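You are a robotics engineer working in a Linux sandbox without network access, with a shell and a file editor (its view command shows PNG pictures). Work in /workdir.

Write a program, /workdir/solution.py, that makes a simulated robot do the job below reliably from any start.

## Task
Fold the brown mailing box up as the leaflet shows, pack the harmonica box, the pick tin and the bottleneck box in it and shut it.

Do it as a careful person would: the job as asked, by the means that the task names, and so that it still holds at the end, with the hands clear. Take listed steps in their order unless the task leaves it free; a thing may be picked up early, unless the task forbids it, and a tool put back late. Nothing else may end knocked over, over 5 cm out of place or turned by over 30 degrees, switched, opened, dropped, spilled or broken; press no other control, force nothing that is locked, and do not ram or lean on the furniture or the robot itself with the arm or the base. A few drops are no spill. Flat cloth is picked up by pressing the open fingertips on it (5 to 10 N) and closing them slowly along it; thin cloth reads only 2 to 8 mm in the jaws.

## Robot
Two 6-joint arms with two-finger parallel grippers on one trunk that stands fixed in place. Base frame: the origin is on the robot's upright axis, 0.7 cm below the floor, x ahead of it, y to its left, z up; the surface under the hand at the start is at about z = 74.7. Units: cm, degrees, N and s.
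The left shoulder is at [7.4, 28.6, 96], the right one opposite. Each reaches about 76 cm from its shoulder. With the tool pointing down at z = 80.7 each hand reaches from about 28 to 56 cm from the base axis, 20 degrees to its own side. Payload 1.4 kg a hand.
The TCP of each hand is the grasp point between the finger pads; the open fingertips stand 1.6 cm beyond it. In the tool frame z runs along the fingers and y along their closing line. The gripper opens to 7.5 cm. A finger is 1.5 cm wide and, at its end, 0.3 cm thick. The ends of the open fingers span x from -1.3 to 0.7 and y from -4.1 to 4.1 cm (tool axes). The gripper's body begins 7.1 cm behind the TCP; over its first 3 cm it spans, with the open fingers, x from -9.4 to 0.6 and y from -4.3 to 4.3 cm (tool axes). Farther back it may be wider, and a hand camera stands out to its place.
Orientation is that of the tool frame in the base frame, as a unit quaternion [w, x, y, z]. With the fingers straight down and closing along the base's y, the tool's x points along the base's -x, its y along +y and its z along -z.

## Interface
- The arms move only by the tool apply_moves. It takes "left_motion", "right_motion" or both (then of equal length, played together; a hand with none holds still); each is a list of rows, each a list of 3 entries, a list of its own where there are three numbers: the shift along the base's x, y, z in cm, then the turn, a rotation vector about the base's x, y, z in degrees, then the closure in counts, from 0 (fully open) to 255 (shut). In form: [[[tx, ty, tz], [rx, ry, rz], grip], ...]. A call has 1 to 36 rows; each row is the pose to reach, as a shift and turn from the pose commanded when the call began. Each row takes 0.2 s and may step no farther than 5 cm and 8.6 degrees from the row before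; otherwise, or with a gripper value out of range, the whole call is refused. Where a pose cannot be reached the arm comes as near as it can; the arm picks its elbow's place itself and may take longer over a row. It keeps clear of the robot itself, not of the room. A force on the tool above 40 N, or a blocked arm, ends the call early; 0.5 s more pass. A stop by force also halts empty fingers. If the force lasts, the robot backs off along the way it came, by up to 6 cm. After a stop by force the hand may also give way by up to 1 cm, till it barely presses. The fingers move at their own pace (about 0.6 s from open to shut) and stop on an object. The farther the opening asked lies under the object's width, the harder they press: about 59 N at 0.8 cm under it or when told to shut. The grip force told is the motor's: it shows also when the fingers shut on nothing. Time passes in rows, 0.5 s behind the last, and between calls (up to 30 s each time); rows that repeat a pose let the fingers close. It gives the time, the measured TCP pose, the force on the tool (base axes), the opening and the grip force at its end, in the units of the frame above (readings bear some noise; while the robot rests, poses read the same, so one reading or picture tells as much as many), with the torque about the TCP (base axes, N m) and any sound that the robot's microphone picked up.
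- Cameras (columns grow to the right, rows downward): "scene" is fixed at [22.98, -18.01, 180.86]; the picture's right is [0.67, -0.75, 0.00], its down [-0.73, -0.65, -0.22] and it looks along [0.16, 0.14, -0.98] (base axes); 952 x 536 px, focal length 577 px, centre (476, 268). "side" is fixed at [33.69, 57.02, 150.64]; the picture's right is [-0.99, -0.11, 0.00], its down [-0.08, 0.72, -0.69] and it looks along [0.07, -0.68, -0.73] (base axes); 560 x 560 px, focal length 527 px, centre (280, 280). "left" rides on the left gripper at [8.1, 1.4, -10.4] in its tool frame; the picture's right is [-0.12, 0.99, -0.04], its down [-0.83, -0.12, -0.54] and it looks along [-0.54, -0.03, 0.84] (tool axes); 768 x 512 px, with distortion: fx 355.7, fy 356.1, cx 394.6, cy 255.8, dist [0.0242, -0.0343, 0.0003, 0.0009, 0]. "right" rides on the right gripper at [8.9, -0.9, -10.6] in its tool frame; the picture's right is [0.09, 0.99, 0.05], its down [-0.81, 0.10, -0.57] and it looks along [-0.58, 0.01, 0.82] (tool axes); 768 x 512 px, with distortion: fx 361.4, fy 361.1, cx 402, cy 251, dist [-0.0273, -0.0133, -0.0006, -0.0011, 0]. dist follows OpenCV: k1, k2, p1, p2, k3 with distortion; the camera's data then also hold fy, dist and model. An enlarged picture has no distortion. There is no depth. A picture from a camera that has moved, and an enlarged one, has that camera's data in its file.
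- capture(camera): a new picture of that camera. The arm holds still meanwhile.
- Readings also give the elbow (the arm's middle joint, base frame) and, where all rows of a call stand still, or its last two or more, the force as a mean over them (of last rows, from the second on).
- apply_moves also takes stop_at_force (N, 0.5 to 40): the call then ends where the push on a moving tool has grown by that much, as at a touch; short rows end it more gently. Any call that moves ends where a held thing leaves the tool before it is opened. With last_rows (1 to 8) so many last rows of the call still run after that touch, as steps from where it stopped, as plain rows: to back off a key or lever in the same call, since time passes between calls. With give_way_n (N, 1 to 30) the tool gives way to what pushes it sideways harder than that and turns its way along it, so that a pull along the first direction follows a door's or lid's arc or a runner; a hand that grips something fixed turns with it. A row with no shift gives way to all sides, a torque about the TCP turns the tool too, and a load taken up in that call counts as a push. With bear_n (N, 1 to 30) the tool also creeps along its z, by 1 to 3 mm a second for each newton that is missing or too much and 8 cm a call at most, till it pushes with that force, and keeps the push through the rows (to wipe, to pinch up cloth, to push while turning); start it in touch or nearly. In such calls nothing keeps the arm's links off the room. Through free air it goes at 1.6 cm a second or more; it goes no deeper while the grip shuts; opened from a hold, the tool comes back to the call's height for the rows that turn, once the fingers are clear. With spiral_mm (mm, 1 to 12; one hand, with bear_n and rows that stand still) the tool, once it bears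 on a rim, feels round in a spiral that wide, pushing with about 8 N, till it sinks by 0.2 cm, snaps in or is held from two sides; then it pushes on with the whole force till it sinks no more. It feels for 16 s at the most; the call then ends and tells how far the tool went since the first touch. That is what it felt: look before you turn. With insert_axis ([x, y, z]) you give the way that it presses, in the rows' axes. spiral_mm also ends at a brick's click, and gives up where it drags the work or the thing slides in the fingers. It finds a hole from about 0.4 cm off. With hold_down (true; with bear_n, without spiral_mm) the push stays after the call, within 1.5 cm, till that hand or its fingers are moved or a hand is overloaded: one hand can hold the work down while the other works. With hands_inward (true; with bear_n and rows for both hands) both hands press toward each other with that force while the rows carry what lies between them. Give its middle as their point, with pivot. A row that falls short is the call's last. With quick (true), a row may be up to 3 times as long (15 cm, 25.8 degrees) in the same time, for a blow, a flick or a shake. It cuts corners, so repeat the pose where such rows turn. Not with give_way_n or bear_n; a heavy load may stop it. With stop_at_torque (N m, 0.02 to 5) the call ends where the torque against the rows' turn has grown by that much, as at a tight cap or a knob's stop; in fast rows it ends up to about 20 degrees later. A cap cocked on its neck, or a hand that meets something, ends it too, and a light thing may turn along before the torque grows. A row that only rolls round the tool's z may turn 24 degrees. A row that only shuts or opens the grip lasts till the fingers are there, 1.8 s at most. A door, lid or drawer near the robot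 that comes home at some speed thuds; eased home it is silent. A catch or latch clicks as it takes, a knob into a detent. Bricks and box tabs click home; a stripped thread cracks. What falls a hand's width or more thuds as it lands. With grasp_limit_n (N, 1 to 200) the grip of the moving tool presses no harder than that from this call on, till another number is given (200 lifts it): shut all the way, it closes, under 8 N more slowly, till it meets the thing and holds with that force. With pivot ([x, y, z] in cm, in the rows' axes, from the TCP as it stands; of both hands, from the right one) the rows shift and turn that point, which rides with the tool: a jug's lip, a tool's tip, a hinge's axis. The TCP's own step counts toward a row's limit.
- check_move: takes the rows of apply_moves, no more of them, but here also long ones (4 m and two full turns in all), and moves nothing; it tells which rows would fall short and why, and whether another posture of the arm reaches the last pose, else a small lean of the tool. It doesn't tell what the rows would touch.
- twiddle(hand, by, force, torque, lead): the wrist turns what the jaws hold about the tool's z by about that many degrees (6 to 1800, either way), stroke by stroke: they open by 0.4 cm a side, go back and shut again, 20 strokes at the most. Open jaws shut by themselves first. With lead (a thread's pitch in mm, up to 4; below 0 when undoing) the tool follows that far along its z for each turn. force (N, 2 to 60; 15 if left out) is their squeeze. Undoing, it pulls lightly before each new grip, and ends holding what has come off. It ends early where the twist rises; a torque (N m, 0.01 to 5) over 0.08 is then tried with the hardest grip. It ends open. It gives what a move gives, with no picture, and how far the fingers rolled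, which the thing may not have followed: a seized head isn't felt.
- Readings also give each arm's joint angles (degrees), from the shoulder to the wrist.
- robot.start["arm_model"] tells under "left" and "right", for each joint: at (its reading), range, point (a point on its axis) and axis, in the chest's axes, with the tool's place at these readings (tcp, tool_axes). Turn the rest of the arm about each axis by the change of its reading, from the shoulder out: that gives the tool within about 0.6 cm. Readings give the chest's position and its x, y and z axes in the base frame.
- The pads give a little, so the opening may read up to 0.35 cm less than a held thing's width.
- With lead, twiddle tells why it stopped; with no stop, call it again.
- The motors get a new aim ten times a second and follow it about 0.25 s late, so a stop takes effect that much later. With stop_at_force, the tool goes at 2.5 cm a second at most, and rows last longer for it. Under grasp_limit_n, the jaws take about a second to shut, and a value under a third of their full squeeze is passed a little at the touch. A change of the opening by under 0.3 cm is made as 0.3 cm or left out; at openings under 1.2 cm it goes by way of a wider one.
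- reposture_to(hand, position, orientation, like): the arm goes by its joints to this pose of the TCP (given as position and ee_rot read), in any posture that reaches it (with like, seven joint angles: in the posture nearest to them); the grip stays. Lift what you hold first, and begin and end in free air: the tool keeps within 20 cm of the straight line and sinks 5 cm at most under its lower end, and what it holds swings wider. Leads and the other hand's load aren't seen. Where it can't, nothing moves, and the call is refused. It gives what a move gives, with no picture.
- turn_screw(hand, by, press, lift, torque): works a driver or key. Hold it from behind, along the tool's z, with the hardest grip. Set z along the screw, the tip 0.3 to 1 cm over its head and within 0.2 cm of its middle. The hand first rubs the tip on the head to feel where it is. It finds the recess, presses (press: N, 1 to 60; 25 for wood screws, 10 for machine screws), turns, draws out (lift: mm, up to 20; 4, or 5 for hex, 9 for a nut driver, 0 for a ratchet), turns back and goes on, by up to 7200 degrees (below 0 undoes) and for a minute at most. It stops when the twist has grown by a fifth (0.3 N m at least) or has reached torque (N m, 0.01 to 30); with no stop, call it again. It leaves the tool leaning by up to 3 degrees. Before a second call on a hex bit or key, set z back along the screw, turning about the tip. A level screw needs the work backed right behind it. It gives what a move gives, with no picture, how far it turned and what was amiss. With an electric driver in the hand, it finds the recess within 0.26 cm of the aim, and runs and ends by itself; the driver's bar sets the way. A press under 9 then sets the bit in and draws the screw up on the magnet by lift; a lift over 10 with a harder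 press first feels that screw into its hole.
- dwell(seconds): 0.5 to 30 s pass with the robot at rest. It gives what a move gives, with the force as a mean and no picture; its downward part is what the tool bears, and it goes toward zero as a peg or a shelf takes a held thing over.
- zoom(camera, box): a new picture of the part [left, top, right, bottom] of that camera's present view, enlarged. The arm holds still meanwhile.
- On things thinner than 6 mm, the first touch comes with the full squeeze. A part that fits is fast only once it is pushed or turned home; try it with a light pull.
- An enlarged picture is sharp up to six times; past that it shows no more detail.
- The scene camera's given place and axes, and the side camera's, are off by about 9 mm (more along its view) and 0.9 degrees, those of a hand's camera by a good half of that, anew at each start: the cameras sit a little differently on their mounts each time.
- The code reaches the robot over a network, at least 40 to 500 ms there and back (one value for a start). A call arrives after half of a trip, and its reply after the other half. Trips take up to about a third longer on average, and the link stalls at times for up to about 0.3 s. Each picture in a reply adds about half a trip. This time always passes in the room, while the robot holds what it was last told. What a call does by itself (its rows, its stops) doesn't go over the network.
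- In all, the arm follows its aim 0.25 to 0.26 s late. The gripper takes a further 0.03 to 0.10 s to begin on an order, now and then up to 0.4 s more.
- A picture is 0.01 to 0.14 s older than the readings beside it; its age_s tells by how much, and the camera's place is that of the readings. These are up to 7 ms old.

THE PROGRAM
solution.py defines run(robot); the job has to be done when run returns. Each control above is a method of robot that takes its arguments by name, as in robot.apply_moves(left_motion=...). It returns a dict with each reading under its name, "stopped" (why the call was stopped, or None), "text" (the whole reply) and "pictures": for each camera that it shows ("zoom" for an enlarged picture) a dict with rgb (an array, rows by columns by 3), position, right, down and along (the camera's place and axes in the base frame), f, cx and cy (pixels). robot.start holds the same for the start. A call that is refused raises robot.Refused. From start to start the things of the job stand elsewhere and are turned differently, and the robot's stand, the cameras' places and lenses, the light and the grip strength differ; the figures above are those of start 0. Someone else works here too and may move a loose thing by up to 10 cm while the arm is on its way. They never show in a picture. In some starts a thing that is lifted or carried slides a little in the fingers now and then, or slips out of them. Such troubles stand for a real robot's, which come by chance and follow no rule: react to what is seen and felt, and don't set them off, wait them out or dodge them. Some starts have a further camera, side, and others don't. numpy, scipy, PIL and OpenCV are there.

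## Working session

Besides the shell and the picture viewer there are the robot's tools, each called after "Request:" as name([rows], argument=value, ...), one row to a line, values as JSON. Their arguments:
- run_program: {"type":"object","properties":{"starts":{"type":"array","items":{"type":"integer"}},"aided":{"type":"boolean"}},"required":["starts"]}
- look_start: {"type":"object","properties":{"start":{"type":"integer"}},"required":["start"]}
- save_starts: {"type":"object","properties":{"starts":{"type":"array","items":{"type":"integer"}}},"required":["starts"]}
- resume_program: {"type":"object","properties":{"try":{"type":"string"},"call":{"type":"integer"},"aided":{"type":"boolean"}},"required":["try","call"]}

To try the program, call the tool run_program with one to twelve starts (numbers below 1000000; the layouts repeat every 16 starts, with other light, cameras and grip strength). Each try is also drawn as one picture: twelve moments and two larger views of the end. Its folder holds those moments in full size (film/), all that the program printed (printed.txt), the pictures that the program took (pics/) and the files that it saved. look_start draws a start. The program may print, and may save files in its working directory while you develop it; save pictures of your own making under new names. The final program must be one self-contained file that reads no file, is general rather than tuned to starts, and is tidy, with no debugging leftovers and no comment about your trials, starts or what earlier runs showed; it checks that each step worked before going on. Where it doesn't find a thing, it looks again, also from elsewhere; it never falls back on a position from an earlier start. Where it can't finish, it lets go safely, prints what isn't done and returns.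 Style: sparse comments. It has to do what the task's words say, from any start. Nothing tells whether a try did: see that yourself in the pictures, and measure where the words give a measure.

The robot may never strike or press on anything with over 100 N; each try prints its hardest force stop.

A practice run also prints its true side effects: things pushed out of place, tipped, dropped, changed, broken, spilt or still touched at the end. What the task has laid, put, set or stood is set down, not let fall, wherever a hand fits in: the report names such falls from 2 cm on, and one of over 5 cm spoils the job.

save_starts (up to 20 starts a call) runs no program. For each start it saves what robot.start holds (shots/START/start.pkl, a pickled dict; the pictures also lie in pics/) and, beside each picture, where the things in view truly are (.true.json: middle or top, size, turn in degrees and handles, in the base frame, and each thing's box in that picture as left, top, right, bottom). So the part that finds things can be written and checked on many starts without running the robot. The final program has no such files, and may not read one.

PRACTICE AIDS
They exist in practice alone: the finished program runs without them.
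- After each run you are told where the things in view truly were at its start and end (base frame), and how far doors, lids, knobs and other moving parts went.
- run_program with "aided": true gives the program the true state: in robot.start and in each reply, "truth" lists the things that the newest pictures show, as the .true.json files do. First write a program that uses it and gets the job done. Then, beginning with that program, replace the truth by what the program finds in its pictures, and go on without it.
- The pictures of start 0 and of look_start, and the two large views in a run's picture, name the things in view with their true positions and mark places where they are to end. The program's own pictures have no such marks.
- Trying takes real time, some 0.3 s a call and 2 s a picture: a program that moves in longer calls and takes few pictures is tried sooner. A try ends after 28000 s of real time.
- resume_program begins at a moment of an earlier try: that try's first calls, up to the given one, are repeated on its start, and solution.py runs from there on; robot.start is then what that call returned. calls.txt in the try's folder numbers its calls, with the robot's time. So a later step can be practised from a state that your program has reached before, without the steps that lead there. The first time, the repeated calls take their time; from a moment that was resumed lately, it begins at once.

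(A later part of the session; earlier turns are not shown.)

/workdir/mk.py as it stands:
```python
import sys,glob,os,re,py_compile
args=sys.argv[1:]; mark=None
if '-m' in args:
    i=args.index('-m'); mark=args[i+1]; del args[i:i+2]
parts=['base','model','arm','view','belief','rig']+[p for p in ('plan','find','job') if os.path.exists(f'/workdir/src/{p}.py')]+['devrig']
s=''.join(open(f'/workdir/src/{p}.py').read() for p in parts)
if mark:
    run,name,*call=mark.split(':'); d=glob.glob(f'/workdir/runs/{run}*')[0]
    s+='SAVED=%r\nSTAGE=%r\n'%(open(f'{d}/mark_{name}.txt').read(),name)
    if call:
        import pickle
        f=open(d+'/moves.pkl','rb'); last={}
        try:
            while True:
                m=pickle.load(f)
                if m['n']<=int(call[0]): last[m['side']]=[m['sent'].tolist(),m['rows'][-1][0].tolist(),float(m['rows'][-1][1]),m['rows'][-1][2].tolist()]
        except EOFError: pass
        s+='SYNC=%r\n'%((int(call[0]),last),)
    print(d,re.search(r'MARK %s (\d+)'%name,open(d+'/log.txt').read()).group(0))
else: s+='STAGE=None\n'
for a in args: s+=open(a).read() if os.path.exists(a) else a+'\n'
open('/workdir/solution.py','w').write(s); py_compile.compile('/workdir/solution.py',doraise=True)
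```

View /workdir/tmp/v.png

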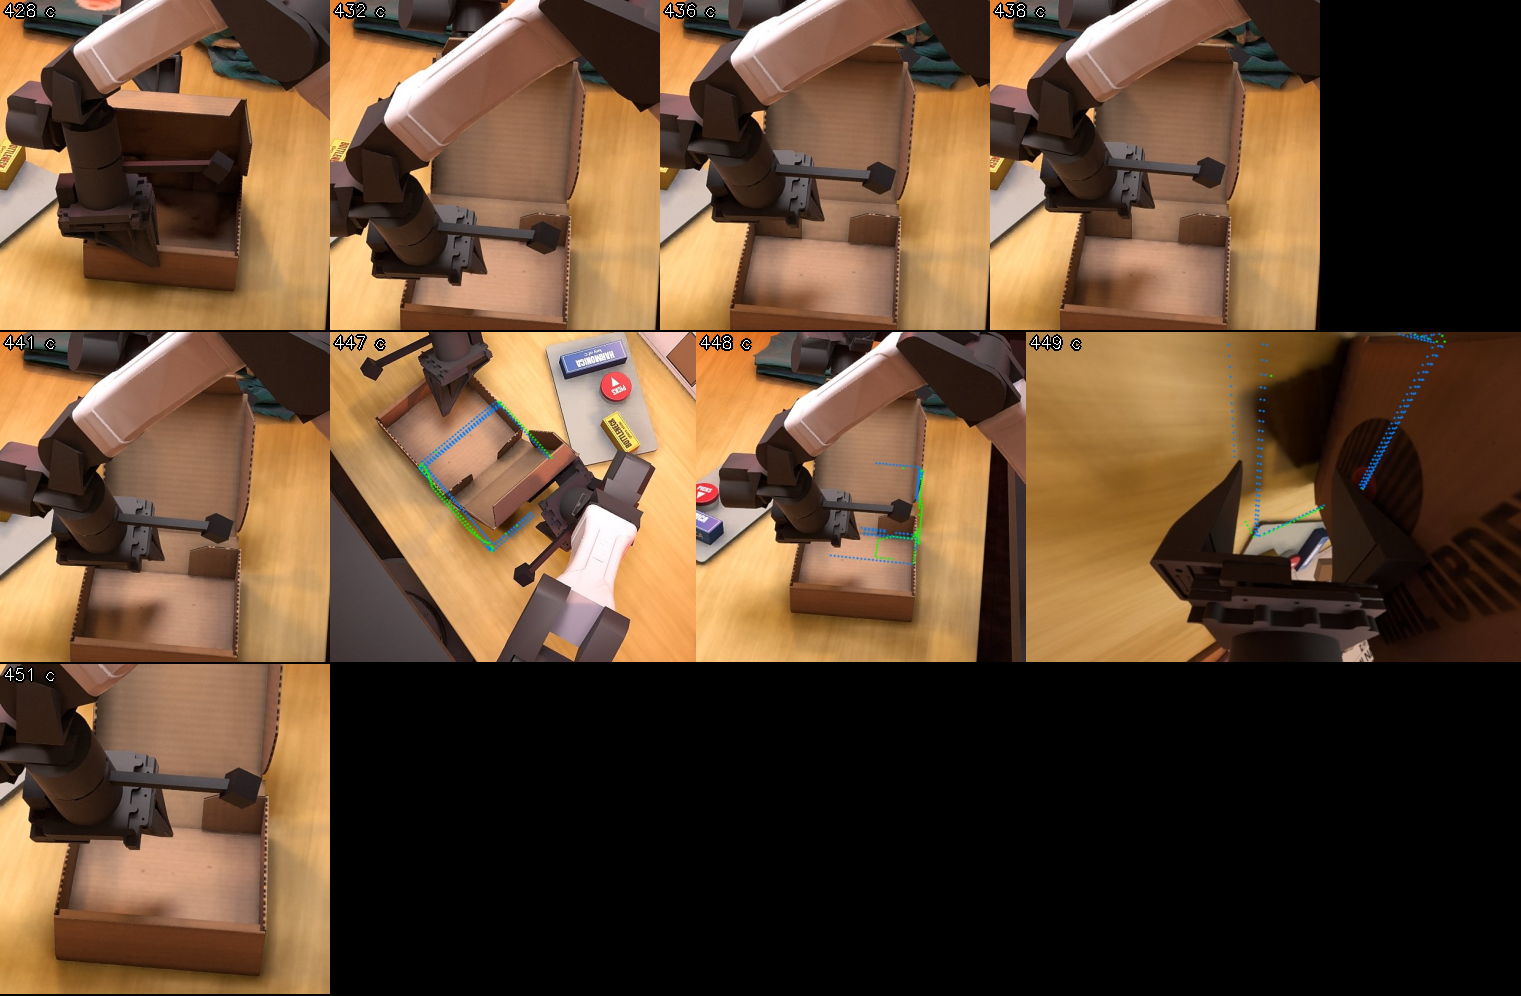

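```bash
cd /workdir && wc -l src/*.py exp/common.py exp/e21.py mk.py dry.py && cat src/base.py src/model.py
```

```text
  186 src/arm.py
   95 src/base.py
   62 src/belief.py
  128 src/devlib.py
  103 src/devrig.py
  391 src/job.py
  164 src/model.py
  198 src/plan.py
  166 src/rig.py
  147 src/view.py
   60 exp/common.py
   26 exp/e21.py
   22 mk.py
   35 dry.py
 1783 total
"""Folds a card mailing box from its flat blank, packs three things into it and shuts it."""
import collections
import itertools
import re

import cv2
import numpy as np
from numpy.linalg import inv, norm
from scipy.spatial.distance import cdist
from scipy.spatial.transform import Rotation

EX, EY, EZ = np.eye(3)


class Trouble(Exception):
    """A step that can't be finished."""


def V(*values):
    return np.array(values, float)


def unit(v):
    return np.asarray(v, float) / np.linalg.norm(v, axis=-1, keepdims=True)


def dot(a, b):
    return (a * b).sum(-1)


def sind(a):
    return np.sin(np.radians(a))


def cosd(a):
    return np.cos(np.radians(a))


def heading(a):
    return V(cosd(a), sind(a))


def atand(y, x):
    return np.degrees(np.arctan2(y, x))


def wrap(a, period=360):
    return (a + period / 2) % period - period / 2


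def from_rotvec(v):
    return Rotation.from_rotvec(np.radians(v)).as_matrix()


def rotvec(R):
    return np.degrees(Rotation.from_matrix(R).as_rotvec())


def rot(axis, degrees):
    return cv2.Rodrigues(unit(axis) * np.radians(degrees))[0]


def frame(z, x):
    z = unit(z)
    x = unit(np.asarray(x, float) - z * np.dot(x, z))
    return np.column_stack([x, np.cross(z, x), z])


def pose(p=(0, 0, 0), R=np.eye(3)):
    T = np.zeros(np.shape(R)[:-2] + (4, 4))
    T[..., :3, :3], T[..., :3, 3], T[..., 3, 3] = R, p, 1
    return T


def split(T):
    return T[..., :3, 3], T[..., :3, :3]


def moved(T, points):
    return points @ np.swapaxes(T[..., :3, :3], -1, -2) + T[..., None, :3, 3]


def shifted(x=0.0, y=0.0, z=0.0):
    return pose((x, y, z))


def turned(axis, degrees):
    return pose(R=rot(axis, degrees))


def steps(first, last, step):
    return np.linspace(first, last, int(abs(last - first) / step + 1.99))


DOWN = frame(-EZ, -EX)


# ---------------------------------------------------------------- the blank
# Blank frame: origin under the middle of the floor, x across, y toward the lid, z up.

HALF_CARD = 0.15
STATE = ['x', 'y', 'z', 'yaw', 'tip']


class Panel:
    def __init__(self, name, parent, hinge, outward, outline):
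        self.name, self.parent = name, parent
        self.hinge = V(*hinge, HALF_CARD)
        self.axis = np.cross(V(*outward, 0), EZ)
        poly = np.array(outline, float)
        self.outline = poly if cv2.contourArea(np.float32(poly), True) > 0 else poly[::-1]
        out, along = (poly - hinge) @ outward, (poly - hinge) @ self.axis[:2]
        self.reach = out.max()
        self.crease = pose(self.hinge + self.axis * along[out > self.reach - 0.01].mean(), frame(-EZ, -self.axis))
        hull = cv2.convexHull(np.float32(poly))[:, 0].astype(float)
        along = np.roll(hull, -1, 0) - hull
        self.normals = along[:, ::-1] * [1, -1] / np.linalg.norm(along, axis=1)[:, None]
        self.offsets = (self.normals * hull).sum(1)

    def bent(self, angle):
        turn = rot(self.axis, angle)
        return pose(self.hinge - turn @ self.hinge, turn)


def mirrored(half):
    return half + [(-x, y) for x, y in half[::-1]]


def make_panels():
    panels = [
        Panel('floor', None, (0, 0), (1, 0), mirrored([(8.65, -9.15), (8.65, 9.15)])),
        Panel('front', 'floor', (0, -9.15), (0, -1), mirrored([(8.79, -9.15), (8.79, -14.27), (8.39, -14.27)])),
        Panel('top', 'front', (0, -14.27), (0, -1), mirrored([(8.39, -14.27), (8.39, -14.92)])),
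        Panel('inner', 'top', (0, -14.92), (0, -1),
              mirrored([(8.39, -14.92), (8.1, -19.8), (6.52, -19.8), (6.32, -20.1), (3.2, -20.1), (3.0, -19.8)])),
        Panel('back', 'floor', (0, 9.15), (0, 1), mirrored([(8.67, 9.15), (8.67, 14.27), (8.25, 14.27)])),
        Panel('lid', 'back', (0, 14.27), (0, 1), mirrored([(8.25, 14.27), (8.25, 31.56)])),
        Panel('flap', 'lid', (0, 31.56), (0, 1), mirrored([(7.72, 31.56), (6.5, 35.83)]))]
    for s, tag in ((1, '+'), (-1, '-')):
        def on_side(points):
            return [(s * x, y) for x, y in points]
        panels += [
            Panel('side' + tag, 'floor', (s * 8.65, 0), (s, 0),
                  on_side([(8.65, -8.85), (13.76, -8.85), (13.76, 8.85), (8.65, 8.85)])),
            Panel('front ear' + tag, 'side' + tag, (0, -8.85), (0, -1),
                  on_side([(8.98, -8.85), (13.6, -8.85), (13.6, -12.8), (12.6, -14.77), (8.98, -14.77)])),
            Panel('back ear' + tag, 'side' + tag, (0, 8.85), (0, 1),
                  on_side([(8.98, 8.85), (13.6, 8.85), (13.6, 12.65), (12.6, 14.65), (8.98, 14.65)])),
            Panel('wing' + tag, 'lid', (s * 8.25, 0), (s, 0),
                  on_side([(8.25, 14.89), (9.05, 15.05), (9.9, 15.63), (10.78, 16.62), (11.68, 17.95),
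                           (12.5, 19.57), (12.5, 29.2), (8.25, 30.94)]))]
    return {p.name: p for p in panels}


PANELS = make_panels()
NAMES = list(PANELS)
KEYS = STATE + NAMES[1:]


def lineage(name):
    return [] if name == 'floor' else [name] + lineage(PANELS[name].parent)


def make_edge_samples(spacing=0.6):
    """Points on the panels' borders: panel, place, outward direction, and the crease they lie on (0: a cut edge)."""
    rows = []
    slots = [np.array([(a, -8.71), (a, -8.22), (a + 3.66, -8.22), (a + 3.66, -8.71)]) for a in (-6.6, 2.94)]
    for i, panel in enumerate(PANELS.values()):
        joined = [p for p in PANELS.values() if p.parent and panel.name in (p.name, p.parent)]
        for poly in [panel.outline] + (slots if i == 0 else []):
            for a, b in zip(poly, np.roll(poly, -1, 0)):
                length = np.linalg.norm(b - a)
                if length < 0.6:
                    continue
                t = (b - a) / length
                crease = [NAMES.index(p.name) for p in joined
                          if max(abs(np.cross(p.axis, V(*e, 0) - p.hinge)[2]) for e in (a, b)) < 0.02]
                n = max(1, round(length / spacing))
                rows += [(i, *(a + (b - a) * (k + 0.5) / n), t[1], -t[0], max(crease + [0])) for k in range(n)]
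    rows = np.array(rows)
    flat = np.zeros((len(rows), 1))
    return (rows[:, 0].astype(int), np.hstack([rows[:, 1:3], flat + HALF_CARD]),
            np.hstack([rows[:, 3:5], flat]), rows[:, 5].astype(int))


EDGE_PANEL, EDGE_POINT, EDGE_OUT, EDGE_CREASE = make_edge_samples()
MOVED_BY = np.array([[h in lineage(n) for h in NAMES[1:]] for n in NAMES])


class Box(dict):
    """The blank's place on the table, how far it is tipped over its back crease, and the angle of each crease."""

    def __init__(self, *args, **values):
        super().__init__({k: 0.0 for k in KEYS})
        self.update(*args, **values)

    def but(self, changes):
        return Box({**self, **changes})

    @property
    def T(self):
        return pose((self['x'], self['y'], self['z']), rot(EZ, self['yaw']))

    def at(self, x, y, z):
        return (self.T @ V(x, y, z, 1))[:3]

    def frames(self, T=None):
        """Where each panel's part of the flat blank has gone."""
        out = {'floor': (self.T if T is None else T) @ PANELS['back'].bent(-self['tip'])}
        for name in NAMES[1:]:
            out[name] = out[PANELS[name].parent] @ PANELS[name].bent(self[name])
        return out

    def crease(self, name):
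        """In the blank's frame: x along the crease, y outward and z downward as seen from the panel it hangs on."""
        return self.frames(np.eye(4))[PANELS[name].parent] @ PANELS[name].crease

    def edges(self, eye):
        """The border samples that show from `eye`: index, place, direction, outward direction, face normal."""
        frames = self.frames()
        ts, Rs = split(np.array(list(frames.values()))[EDGE_PANEL])
        P = np.einsum('nij,nj->ni', Rs, EDGE_POINT) + ts
        out = np.einsum('nij,nj->ni', Rs, EDGE_OUT)
        facing = np.sign(((eye - P) * Rs[:, :, 2]).sum(1))
        face = Rs[:, :, 2] * facing[:, None]
        bend = np.array([0.0] + [self[n] for n in NAMES[1:]])[EDGE_CREASE] * facing
        P = P + HALF_CARD * (face - out * np.tan(np.radians(np.clip(bend, 0, 130)) / 2)[:, None])
        shows = (EDGE_CREASE == 0) | (np.abs(bend) > 35)
        for i, name in enumerate(NAMES):
            t, R = split(frames[name])
            a, b = (P - t) @ R - V(0, 0, HALF_CARD), (eye - t) @ R - V(0, 0, HALF_CARD)
            for level in (HALF_CARD - 0.02, 0.02 - HALF_CARD):
                u = (level - a[:, 2]) / (b[2] - a[:, 2] + 1e-9)
                hit = a[:, :2] + u[:, None] * (b - a)[:, :2]
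                inside = (hit @ PANELS[name].normals.T < PANELS[name].offsets + 0.05).all(1)
                shows &= ~(inside & (u * np.linalg.norm(b - a, axis=1) > 0.1) & (u < 1) & (EDGE_PANEL != i))
        k = np.flatnonzero(shows)
        return k, P[k], np.cross(Rs[k, :, 2], out[k]), out[k], face[k]

    def jacobian(self, k, P):
        J = np.zeros((len(P), 3, len(KEYS)))
        J[:, :, :3] = np.eye(3)
        J[:, :, 3] = np.radians(np.cross(EZ, P - self.at(0, 0, 0)))
        J[:, :, 4] = np.radians(np.cross(-self.T[:3, 0], P - self.at(*PANELS['back'].hinge)))
        frames = self.frames()
        for j, name in enumerate(NAMES[1:]):
            t, R = split(frames[name])
            m = MOVED_BY[EDGE_PANEL[k], j]
            J[m, :, len(STATE) + j] = np.radians(np.cross(R @ PANELS[name].axis, P[m] - t - R @ PANELS[name].hinge))
        return J

    def distances(self, P, T=None):
        """About how far points are from each panel."""
        out = {}
        for name, F in self.frames(T).items():
            p = (P - F[:3, 3]) @ F[:3, :3]
            beside = np.max([p[..., 0] * a + p[..., 1] * b - c for (a, b), c in zip(PANELS[name].normals, PANELS[name].offsets)], 0)
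            out[name] = np.hypot(np.maximum(beside, 0), p[..., 2] - HALF_CARD) - HALF_CARD
        return out
```

```bash
cd /workdir && cat src/job.py
```

```text
# ---------------------------------------------------------------- folding

WALL, LID = PANELS['front'].reach, PANELS['lid'].reach
PRESS = 26


def kept(angle):
    """The angle that a crease springs back to."""
    return 0.59 * angle


def flap_of(name, tilt):
    """A flap's length and the ways to set a hand across its crease."""
    span = 6 if 'side' in name else 4
    return PANELS[name].reach, grips(steps(-span, span, 2), np.linspace(-tilt, tilt, 5), lambda x, t: abs(x) / 50 + abs(t) / tilt / 3)


def ear_grips(crease):
    up = np.sign(crease[2, 0])
    return grips([0.85 * up], up * np.arange(-135, -44, 15), lambda x, t: abs(abs(t) - 90) / 150)


def closing(angle, length=LID):
    """A finger behind the lid when that stands at this angle from the table. Past upright the other one backs the box."""
    back = min(angle - np.interp(angle, [20, 60], [0, 10]), 90)
    tilt, opening = np.interp(angle, [20, 100], [-45, -35]), np.interp(angle, [100, 120], [0, 7.4])
    bite = np.interp(angle, [50, 100, 125], [2, 5.5, 8.6]) if angle < 125 else length + np.interp(angle, [150, 157], [5, 5.8]) / cosd(angle)
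    along = max(angle, 104 + tilt)
    out, up = WALL * heading(back) + length * heading(angle) - bite * heading(along) + 0.2 * heading(angle - 90)
    return Stage(spot(out, up, tilt) @ shifted(y=opening / 2), opening, {'back': back, 'lid': angle - back})


def tucking(angle, flap):
    """Fingertips on the lid's flap, seen from the front crease."""
    out, up = V(-18.3, WALL + HALF_CARD) + LID * heading(180 - angle) + 2.8 * heading(187 - angle - flap)
    return spot(out, up, -30)


FRONT_PANELS = lineage('inner') + ['front ear+', 'front ear-']
FRONT_GRIP = spot(-0.33, 1.8)
WALL_GRIP = spot(-0.33, 3.4)


class Work:
    """A hand set for a stroke."""

    def __init__(self, rig, stroke, arm, grip):
        self.rig, self.stroke, self.arm, self.grip = rig, stroke, arm, grip

    @property
    def base(self):
        return self.rig.box.T @ self.stroke.base

    def at(self, T):
        return self.base @ T @ self.grip

    @property
    def before(self):
        return self.at(self.stroke.stages[0].T) @ shifted(z=-self.stroke.back_off)

    @property
    def now(self):
        return inv(self.base) @ self.arm.pose @ inv(self.grip)

    @property
    def height(self):
        return -self.now[2, 3]

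    def on(self, box):
        """Where a hand that holds the box is when the box lies so."""
        return box.frames()['floor'] @ self.held

    def push(self, out, up, lever=(0, 0, 0)):
        R = self.base[:3, :3]
        return force(R @ V(0, out, -up), R @ lever)

    def arrive(self):
        self.rig.travel(self.arm, self.before, self.stroke.stages[0].opening)

    def follow(self, path, **options):
        if not self.rig.move(self.arm, path, **options):
            raise Trouble('the %s hand was stopped' % self.arm.name)

    def move(self, path, **options):
        self.follow([(None if w[0] is None else self.at(w[0]), *w[1:]) for w in path], **options)

    def go(self, T=None, opening=None, push=None, **options):
        self.move([(T, opening, push)], **options)

    def leave(self, opening):
        self.go(None, opening, NO_PUSH)
        self.rig.go(self.arm, self.arm.aim @ shifted(z=-self.stroke.back_off), step=2)


class Folder(Planner):
    def begin(self, *strokes):
        """Brings a hand before the best of these strokes, and the other to the box if the stroke needs that."""
        _, _, stroke, arm, grip, hold = self.choose(strokes, self.box)
        if arm is None:
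            raise Trouble('no hand reaches')
        work = Work(self, stroke, arm, grip)
        work.arrive()
        if isinstance(stroke.helper, Stroke):
            work.helper = Work(self, stroke.helper, self.other(arm), hold)
            work.helper.arrive()
        elif stroke.helper:
            self.steady(self.other(arm), hold)
        else:
            self.park(self.other(arm))
        self.look(arm.name)
        self.home_in(arm, work.before)
        return work

    def review(self, arm, expected, slid=0.7, doubt=6):
        """Looks what a stroke has done; it may also have left the creases as they were."""
        before = {name: self.box[name] for name in expected}
        self.belief.loosen(['x', 'y'], slid)
        self.belief.loosen(['yaw'], 3 * slid)
        for name, angle in expected.items():
            self.belief.expect(name, angle, max(doubt, abs(angle - before[name]) / 3))
        if self.box['tip'] > 5:
            self.belief.tie('tip', 'back')
        for camera in self.fixed:
            self.look(camera, [before, expected], self.box.at(0, 5, 2), 56)
        self.look(arm.name)

    def break_crease(self, name):
        """One fingertip pins the blank while the other catches the flap's edge, and the hand rolls over the first."""
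        def rolled(angle, width):
            return spot(reach - width, 0.3, angle) @ shifted(y=width / 2 - angle / 120)
        reach, ways = flap_of(name, 15)
        astride = Stage(spot(reach / 2 - 0.4, HALF_CARD, -3), reach + 2.2, press=PRESS)
        work = self.begin(Stroke(self.box.crease(name), [astride, Stage(rolled(32, 6), 6, {name: 38}, press=PRESS)],
                                 ways, [name], 1.6))
        work.move([(astride.T,), (None, None, work.push(0, -PRESS))], step=1)
        work.go(shifted(y=0.2) @ astride.T, reach - 1, rest=1, grasp_limit_n=14)
        width = work.arm.opening
        here = shifted(*(work.now - rolled(0, width))[:2, 3])
        work.move([(here @ rolled(a, width), None, work.push(0, -PRESS, -lean(a)[:3, 1] * width / 2)) for a in steps(0, 34, 6)], rest=3)
        work.leave(FULL_OPENING)
        self.review(work.arm, {name: 12})

    def stand_up(self, name, angle):
        """Shuts the jaws on a slightly raised flap, which stands it up, and leans it on to `angle`."""
        reach, ways = flap_of(name, 30)
        edge = reach * cosd(self.box[name])
        down = spot(edge + 0.7, 0, -3) @ shifted(y=-3.5)
        work = self.begin(Stroke(self.box.crease(name), [Stage(down, 7, press=8), Stage(on_flap(angle, 2.5), 0.3, {name: angle})],
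                                 ways, [name], 3.5))
        work.move([(down, None, work.push(0, -4)), (spot(edge / 2, 0, -3), edge, work.push(0, -7))], step=1, grasp_limit_n=55)
        path = [(spot(np.interp(w, [0, 3], [0.5, 2.8]), np.interp(w, [0, 3], [1.6, 0])), w * (w > 1.2)) for w in steps(edge, 0, 0.45)]
        work.move(path)
        work.go(spot(0, 2.0), 0, work.push(0, -2), rest=4)
        radius = work.height
        path = [(on_flap(a, radius),) for a in steps(90, angle, 7)]
        work.move(path, rest=3)
        work.move(path[::-1])
        edge = reach * cosd(kept(angle))
        work.go(spot(edge / 2, radius), edge + 2.5)
        work.leave(edge + 2.5)
        self.review(work.arm, {name: kept(angle)}, 1.5)

    def overbend(self, name, angle):
        """One fingertip pins the blank while the other shuts and draws a raised flap far past upright."""
        def bending(a):
            tilt = min((a - start) * 0.8, 34)
            width = (pin * cosd(tilt) + reach * cosd(a - tilt) + HALF_CARD if a < 90 + tilt
                     else (pin * sind(a) + HALF_CARD * (1 + cosd(a))) / sind(a - tilt))
            return Stage(spot(-pin, HALF_CARD, tilt) @ shifted(y=width / 2), width, {name: a}, press=24)

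        def pressing(stage):
            return stage.T, stage.opening, work.push(-3, -stage.press, -stage.T[:3, 1] * stage.opening / 2)
        reach, ways = flap_of(name, 20)
        start, end = self.box[name], min(angle, 145)
        pin = min(7.2 - reach * cosd(start), reach + 0.9, 3.6 if name == 'top' else 6)
        down = Stage(spot(reach * cosd(start) + 0.9, HALF_CARD) @ shifted(y=-3.75), FULL_OPENING)
        work = self.begin(Stroke(self.box.crease(name), [down] + [bending(a) for a in steps(start, end, 40)], ways, [name], 6))
        work.move([(shifted(z=-0.5) @ down.T,), (spot(3.75 - pin, 0.6),)], step=1.5)
        path = [pressing(bending(a)) for a in steps(start, end, 8)]
        work.move(path, step=1, rest=5, grasp_limit_n=30)
        if angle > end:
            width = bending(end).opening
            work.go(spot(width / 2 - pin - 0.3, 0.5), None, work.push(0, -12, EY * width / 2), turn=6, rest=8)
            work.move([(None, None, NO_PUSH), (spot(-3, 4.5),), (spot(-1, 5.5),)], step=1.5)
        else:
            self.hold()
            work.move(path[:len(path) // 4:-1], step=1)
            work.go(shifted(y=0.7) @ bending(start + 20).T, FULL_OPENING, NO_PUSH)
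            work.leave(FULL_OPENING)
        self.review(work.arm, {name: kept(min(angle, 158))})

    def wall_holds(self, floors, bends=None):
        """The strokes that take a wall and go with the floor through these places, which bend creases by `bends`."""
        box, strokes = self.box, []
        for name in [name for name in ('side+', 'side-', 'front') if box[name] > (80 if name == 'front' else 38)]:
            edge, grip = WALL * cosd(box[name]), FRONT_GRIP if name == 'front' else on_flap(88, 1.8)
            stages = [Stage(spot(edge / 2 + grip[1, 3], 1.6), abs(edge) + 3)]
            stages += [Stage(grip, 1 if bends else 4, bend, floor) for floor, bend in zip(floors, bends or itertools.repeat({}))]
            ways = grips((-6.9, -5, -2.6, 0, 2.6, 5, 6.9), range(-54, 55, 9), lambda x, t: abs(t) / 200)
            strokes += [Stroke(box.crease(name), stages, ways, FRONT_PANELS if name == 'front' else [name], 5.5)]
        return strokes

    def take(self, strokes):
        """A hand takes a wall by its faces and keeps it."""
        work = self.begin(*strokes)
        work.go(work.stroke.stages[0].T, step=1.5)
        work.go(work.stroke.stages[1].T, 0, grasp_limit_n=55, rest=4)
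        work.held = work.stroke.base @ shifted(z=1.8 - work.height) @ work.stroke.stages[1].T @ work.grip
        work.arm.holding = work
        return work

    def release(self, work, expected):
        work.arm.holding = None
        work.leave(4.5)
        self.review(work.arm, expected, 1.5)

    def rock(self, work, name, first, last):
        """Tips the held box over a crease, which the table then bends."""
        work.follow([(self.box.T @ PANELS[name].bent(-tip) @ work.held, None, force(-min(tip / 4, 4) * EZ))
                     for tip in steps(first, last, 5)], rest=2)

    def carry(self, goal):
        """Slides the box to where `goal` has it."""
        holder = self.left.holding or self.right.holding
        work = holder or self.take(self.wall_holds([inv(self.box.T) @ goal.T]))
        work.follow([(work.on(goal),)], step=1.5, turn=3)
        self.belief.x[:4] = [goal[key] for key in STATE[:4]]
        if holder:
            self.review(self.other(work.arm), {})
        else:
            self.release(work, {})

    def fold_ear(self, name, angle):
        start, side = self.box[name], PANELS[name].parent
        base = self.box.but({side: 88}).crease(name)
        around = Stage(shifted(z=3.6 * cosd(self.box[side])) @ on_flap(start, 4.3), 4)
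        stages = [Stage(on_flap(a, 4.3), 0.3, {name: a, side: 88}) for a in np.linspace(start, angle, 6)]
        work = self.begin(Stroke(base, [around] + stages, ear_grips(base), [name], 4, NAMES))
        work.go(around.T, step=1.5)
        work.go(None, 0, grasp_limit_n=20)
        work.move([(on_flap(a, 4.3),) for a in steps(start, angle, 7)], rest=5)
        self.hold()
        work.move([(on_flap(a, 4.3),) for a in steps(angle, kept(angle), 7)])
        work.leave(3)
        self.review(work.arm, {name: kept(angle)}, 0.3)

    def press_ear(self, name):
        """One finger leads the ear round while the other stays outside the wall, and the jaws press the two together."""
        def leading(a):
            inner = 3.8 * sind(a) - 0.5 * cosd(a)
            outer = min(inner, -1.6)
            return Stage(spot(3.8 * cosd(a), (inner + outer) / 2, -90), inner - outer, {name: max(a, start)})
        start, base = self.box[name], self.box.crease(name)
        first = start - 38
        shut = Stage(spot(-3.2, 0.2, -90), 0.7, {name: 170})
        work = self.begin(Stroke(base, [leading(a) for a in np.linspace(first, 135, 5)] + [shut],
                                 ear_grips(base), lineage(name), 4, NAMES))
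        work.go(leading(first).T, step=1.5)
        work.move([leading(a)[:2] for a in steps(first, 135, 12)])
        work.go(shut.T, 0, step=0.5, rest=7, grasp_limit_n=25)
        work.go(*leading(130)[:2])
        work.go(*leading(105)[:2])
        work.leave(None)
        self.review(work.arm, {name: kept(172)}, 0.3)

    def tipping(self, name):
        tips = (0, 20, 38, 55)
        return self.wall_holds([PANELS[name].bent(-tip) for tip in tips], [{name: tip} for tip in tips])

    def lift_front(self):
        work = self.take(self.tipping('front'))
        self.rock(work, 'front', 0, 55)
        self.hold()
        self.rock(work, 'front', 55, 0)
        self.release(work, {'front': 25})

    def roll_front(self):
        """The back of a finger lifts the front wall and tips the inner wall over the ears; the jaws press it home."""
        def lifting(front):
            tilt, bite = min(front / 2 - 55, 0), np.interp(front, [50, 90], [2.0, 1.5])
            out, up = 10.65 * heading(front) - bite * heading(max(front, 104 + tilt))
            return Stage(spot(out + 0.2, up, tilt), 0, {'front': front})

        def rolling(angle):
            front = np.interp(angle, [135, 160], [90, 76])
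            out, up = WALL * heading(front) + V(-0.3, 0.1) + 3.9 * heading(angle)
            opening = np.interp(angle, [95, 150, 185, 205], [0, 2.1, 2.1, 0.6]) - 3.9 * min(cosd(angle), 0)
            T = spot(out, up, np.interp(angle, [90, 150], [-10, 0])) @ shifted(y=opening / 2)
            return Stage(T, opening, dict(front=front, top=(angle - front) / 2, inner=(angle - front) / 2))
        rise = [lifting(a) for a in steps(self.box['front'], 90, 12)]
        start = rise[0]._replace(T=shifted(y=1.4) @ rise[0].T)
        shut = Stage(spot(-0.33, 0.8), 1, dict(front=90, top=90, inner=90))
        work = self.begin(Stroke(self.box.crease('front'), [start] + rise[1::2] + [rolling(a) for a in steps(100, 225, 25)] + [shut],
                                 grips((-1.5, 0, 1.5), range(-30, 31, 10), lambda x, t: abs(x) / 20 + abs(t) / 100),
                                 lineage('inner'), 4, ['floor']))
        work.go(start.T)
        work.move([(s.T, 0, work.push(*2 * heading(s.angles['front'] + 90))) for s in rise], step=1.2)
        for angle in steps(105, 210, 15):
            work.go(*rolling(angle)[:2], work.push(*5 * heading(np.interp(angle, [90, 150, 230], [200, 270, 290]))), step=1.2)
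        locked = any(self.seat_tabs(work) for _ in range(3))
        work.leave(2.5)
        self.review(work.arm, dict.fromkeys(lineage('inner') + lineage('front ear+') + lineage('front ear-'), 89), 0.5)
        return locked

    def seat_tabs(self, work):
        """Squeezes the double wall at its foot, then bears down on it with an easing grip till the tabs click."""
        for _ in range(4):
            if work.height > 1.8:
                work.go(spot(-1, work.height - 0.2), 2.6, work.push(0, -4))
                work.go(spot(-1.3, max(work.height - 2.2, 1.0)), 3.2, step=0.8)
        work.go(spot(-0.33, 1.3), 0, work.push(0, -2), step=0.4, rest=6, grasp_limit_n=55)
        clicks = self.clicks
        if 0.55 < work.arm.opening < 1.15:
            work.go(spot(-0.33, work.height), 0, work.push(0, -28), rest=3)
            for squeeze in (24, 20, 17, 14):
                if self.clicks == clicks and work.height > 0.7:
                    work.go(rest=4, grasp_limit_n=squeeze)
            work.go(None, 0, NO_PUSH)
        work.move([(None, 2), (spot(-0.33, 2.5),)])
        return self.clicks > clicks

    def take_for_lid(self):
        """The hand on the front's side takes the box, which leaves the lid to the other."""
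        strokes = self.tipping('back')
        for stroke in strokes:
            stroke.costs = stroke.costs + (stroke.poses[:, -1] @ V(0, 0, -15, 1))[:, 1] / 30
            stroke.only = self.left if cosd(self.box['yaw']) < 0 else self.right
        return self.take(strokes)

    def lift_back(self, holder):
        self.rock(holder, 'back', 0, 55)
        self.hold()
        self.rock(holder, 'back', 55, 0)
        self.review(holder.arm, {'back': 20})

    def push_lid(self, angles, length, helper=None):
        """Sets a finger behind the lid, ready to push it through these angles from the table."""
        pushes = [closing(angle, length) for angle in angles]
        pushes[0] = pushes[0]._replace(T=shifted(0, 1.5, 0.8) @ pushes[0].T)
        ways = grips((-1.5, 0, 1.5), range(-40, 41, 10), lambda x, t: abs(x) / 20 + abs(t) / 100)
        work = self.begin(Stroke(self.box.crease('back'), pushes, ways, ['lid', 'flap'], 3, helper))
        work.go(pushes[0].T)
        return work

    def raise_back(self):
        start, length = self.box['back'] + self.box['lid'], LID + PANELS['flap'].reach
        work = self.push_lid(steps(start, 98, 18), length)
        work.move([(closing(a, length).T,) for a in steps(start, 98, 5)], step=2)
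        self.hold()
        work.move([(closing(a, length).T,) for a in steps(98, 28, 5)], step=2)
        work.leave(0)
        self.review(work.arm, {'back': 38, 'lid': 0})

    def lay_lid(self, holder, tip):
        """Tips the held box back so that the lid lies on the table, or with `tip` 0 sets it upright again."""
        self.rock(holder, 'back', self.box['tip'], tip)
        self.belief.expect('tip', tip, 0.01)
        self.review(self.other(holder.arm), {'tip': tip, 'back': tip, 'lid': 0} if tip else {'back': 38, 'lid': 0})

    def shut(self):
        """The wings go in by themselves; the flap, whose spring holds the lid, is tucked in by the second hand."""
        start, flap = self.box['back'] + self.box['lid'], self.box['flap']
        angles = [*np.linspace(start, 125, 6), 156, 158, 169]
        poses = [WALL_GRIP] * 6 + [shifted(z=-2) @ tucking(156, flap), tucking(158, flap), tucking(169, 99)]
        holds = [Stage(T, 3 * (angle < 100), closing(angle).angles) for T, angle in zip(poses, angles)]
        ways = grips((-3, -1.5, 0, 1.5, 3), range(-40, 41, 10), lambda x, t: abs(x) / 20 + abs(t) / 100)
        work = self.push_lid(angles, LID, Stroke(self.box.crease('front'), holds, ways, FRONT_PANELS + ['flap', 'lid']))
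        helper = work.helper
        helper.move([(WALL_GRIP,), (None, 0, HOLD / 3)], step=1.5, rest=3, grasp_limit_n=30)
        work.move([closing(a)[:2] for a in steps(start, 125, 4)], step=2)
        self.snap('c','side',40,(0,3,8))
        helper.move([(None, 0, NO_PUSH), (None, 2.5), (spot(-0.3, 6.3, -10),), (spot(6, 6.5, -30), 0)], step=1.5)
        work.move([closing(a)[:2] for a in steps(125, 157, 4)])
        self.home_in(work.arm, work.at(closing(157).T))
        self.snap('c','side',40,(0,3,8))
        helper.move([(spot(4, 13, -30),), (poses[-3],)])
        self.home_in(helper.arm, helper.at(poses[-3]))
        helper.move([(tucking(162, flap),)], step=0.7)
        self.snap('c','side',40,(0,3,8))
        helper.move([(tucking(160, a), 0, helper.push(-4 * (a - flap) / (102 - flap), -1)) for a in steps(flap + 10, 102, 8)], step=0.7)
        self.snap('c','side',40,(0,3,8))
        helper.go(tucking(170, 100), step=0.7)
        work.go(closing(173).T)
        self.snap('c','side',40,(0,3,8))
        helper.go(spot(3, 7.5, -30), 0, NO_PUSH)
        work.go(closing(180).T, None, work.push(0, -14), rest=4)
        self.hold()
        work.leave(None)
        self.review(work.arm, {'back': 90, 'lid': 90, 'flap': 88}, 1.5)
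```

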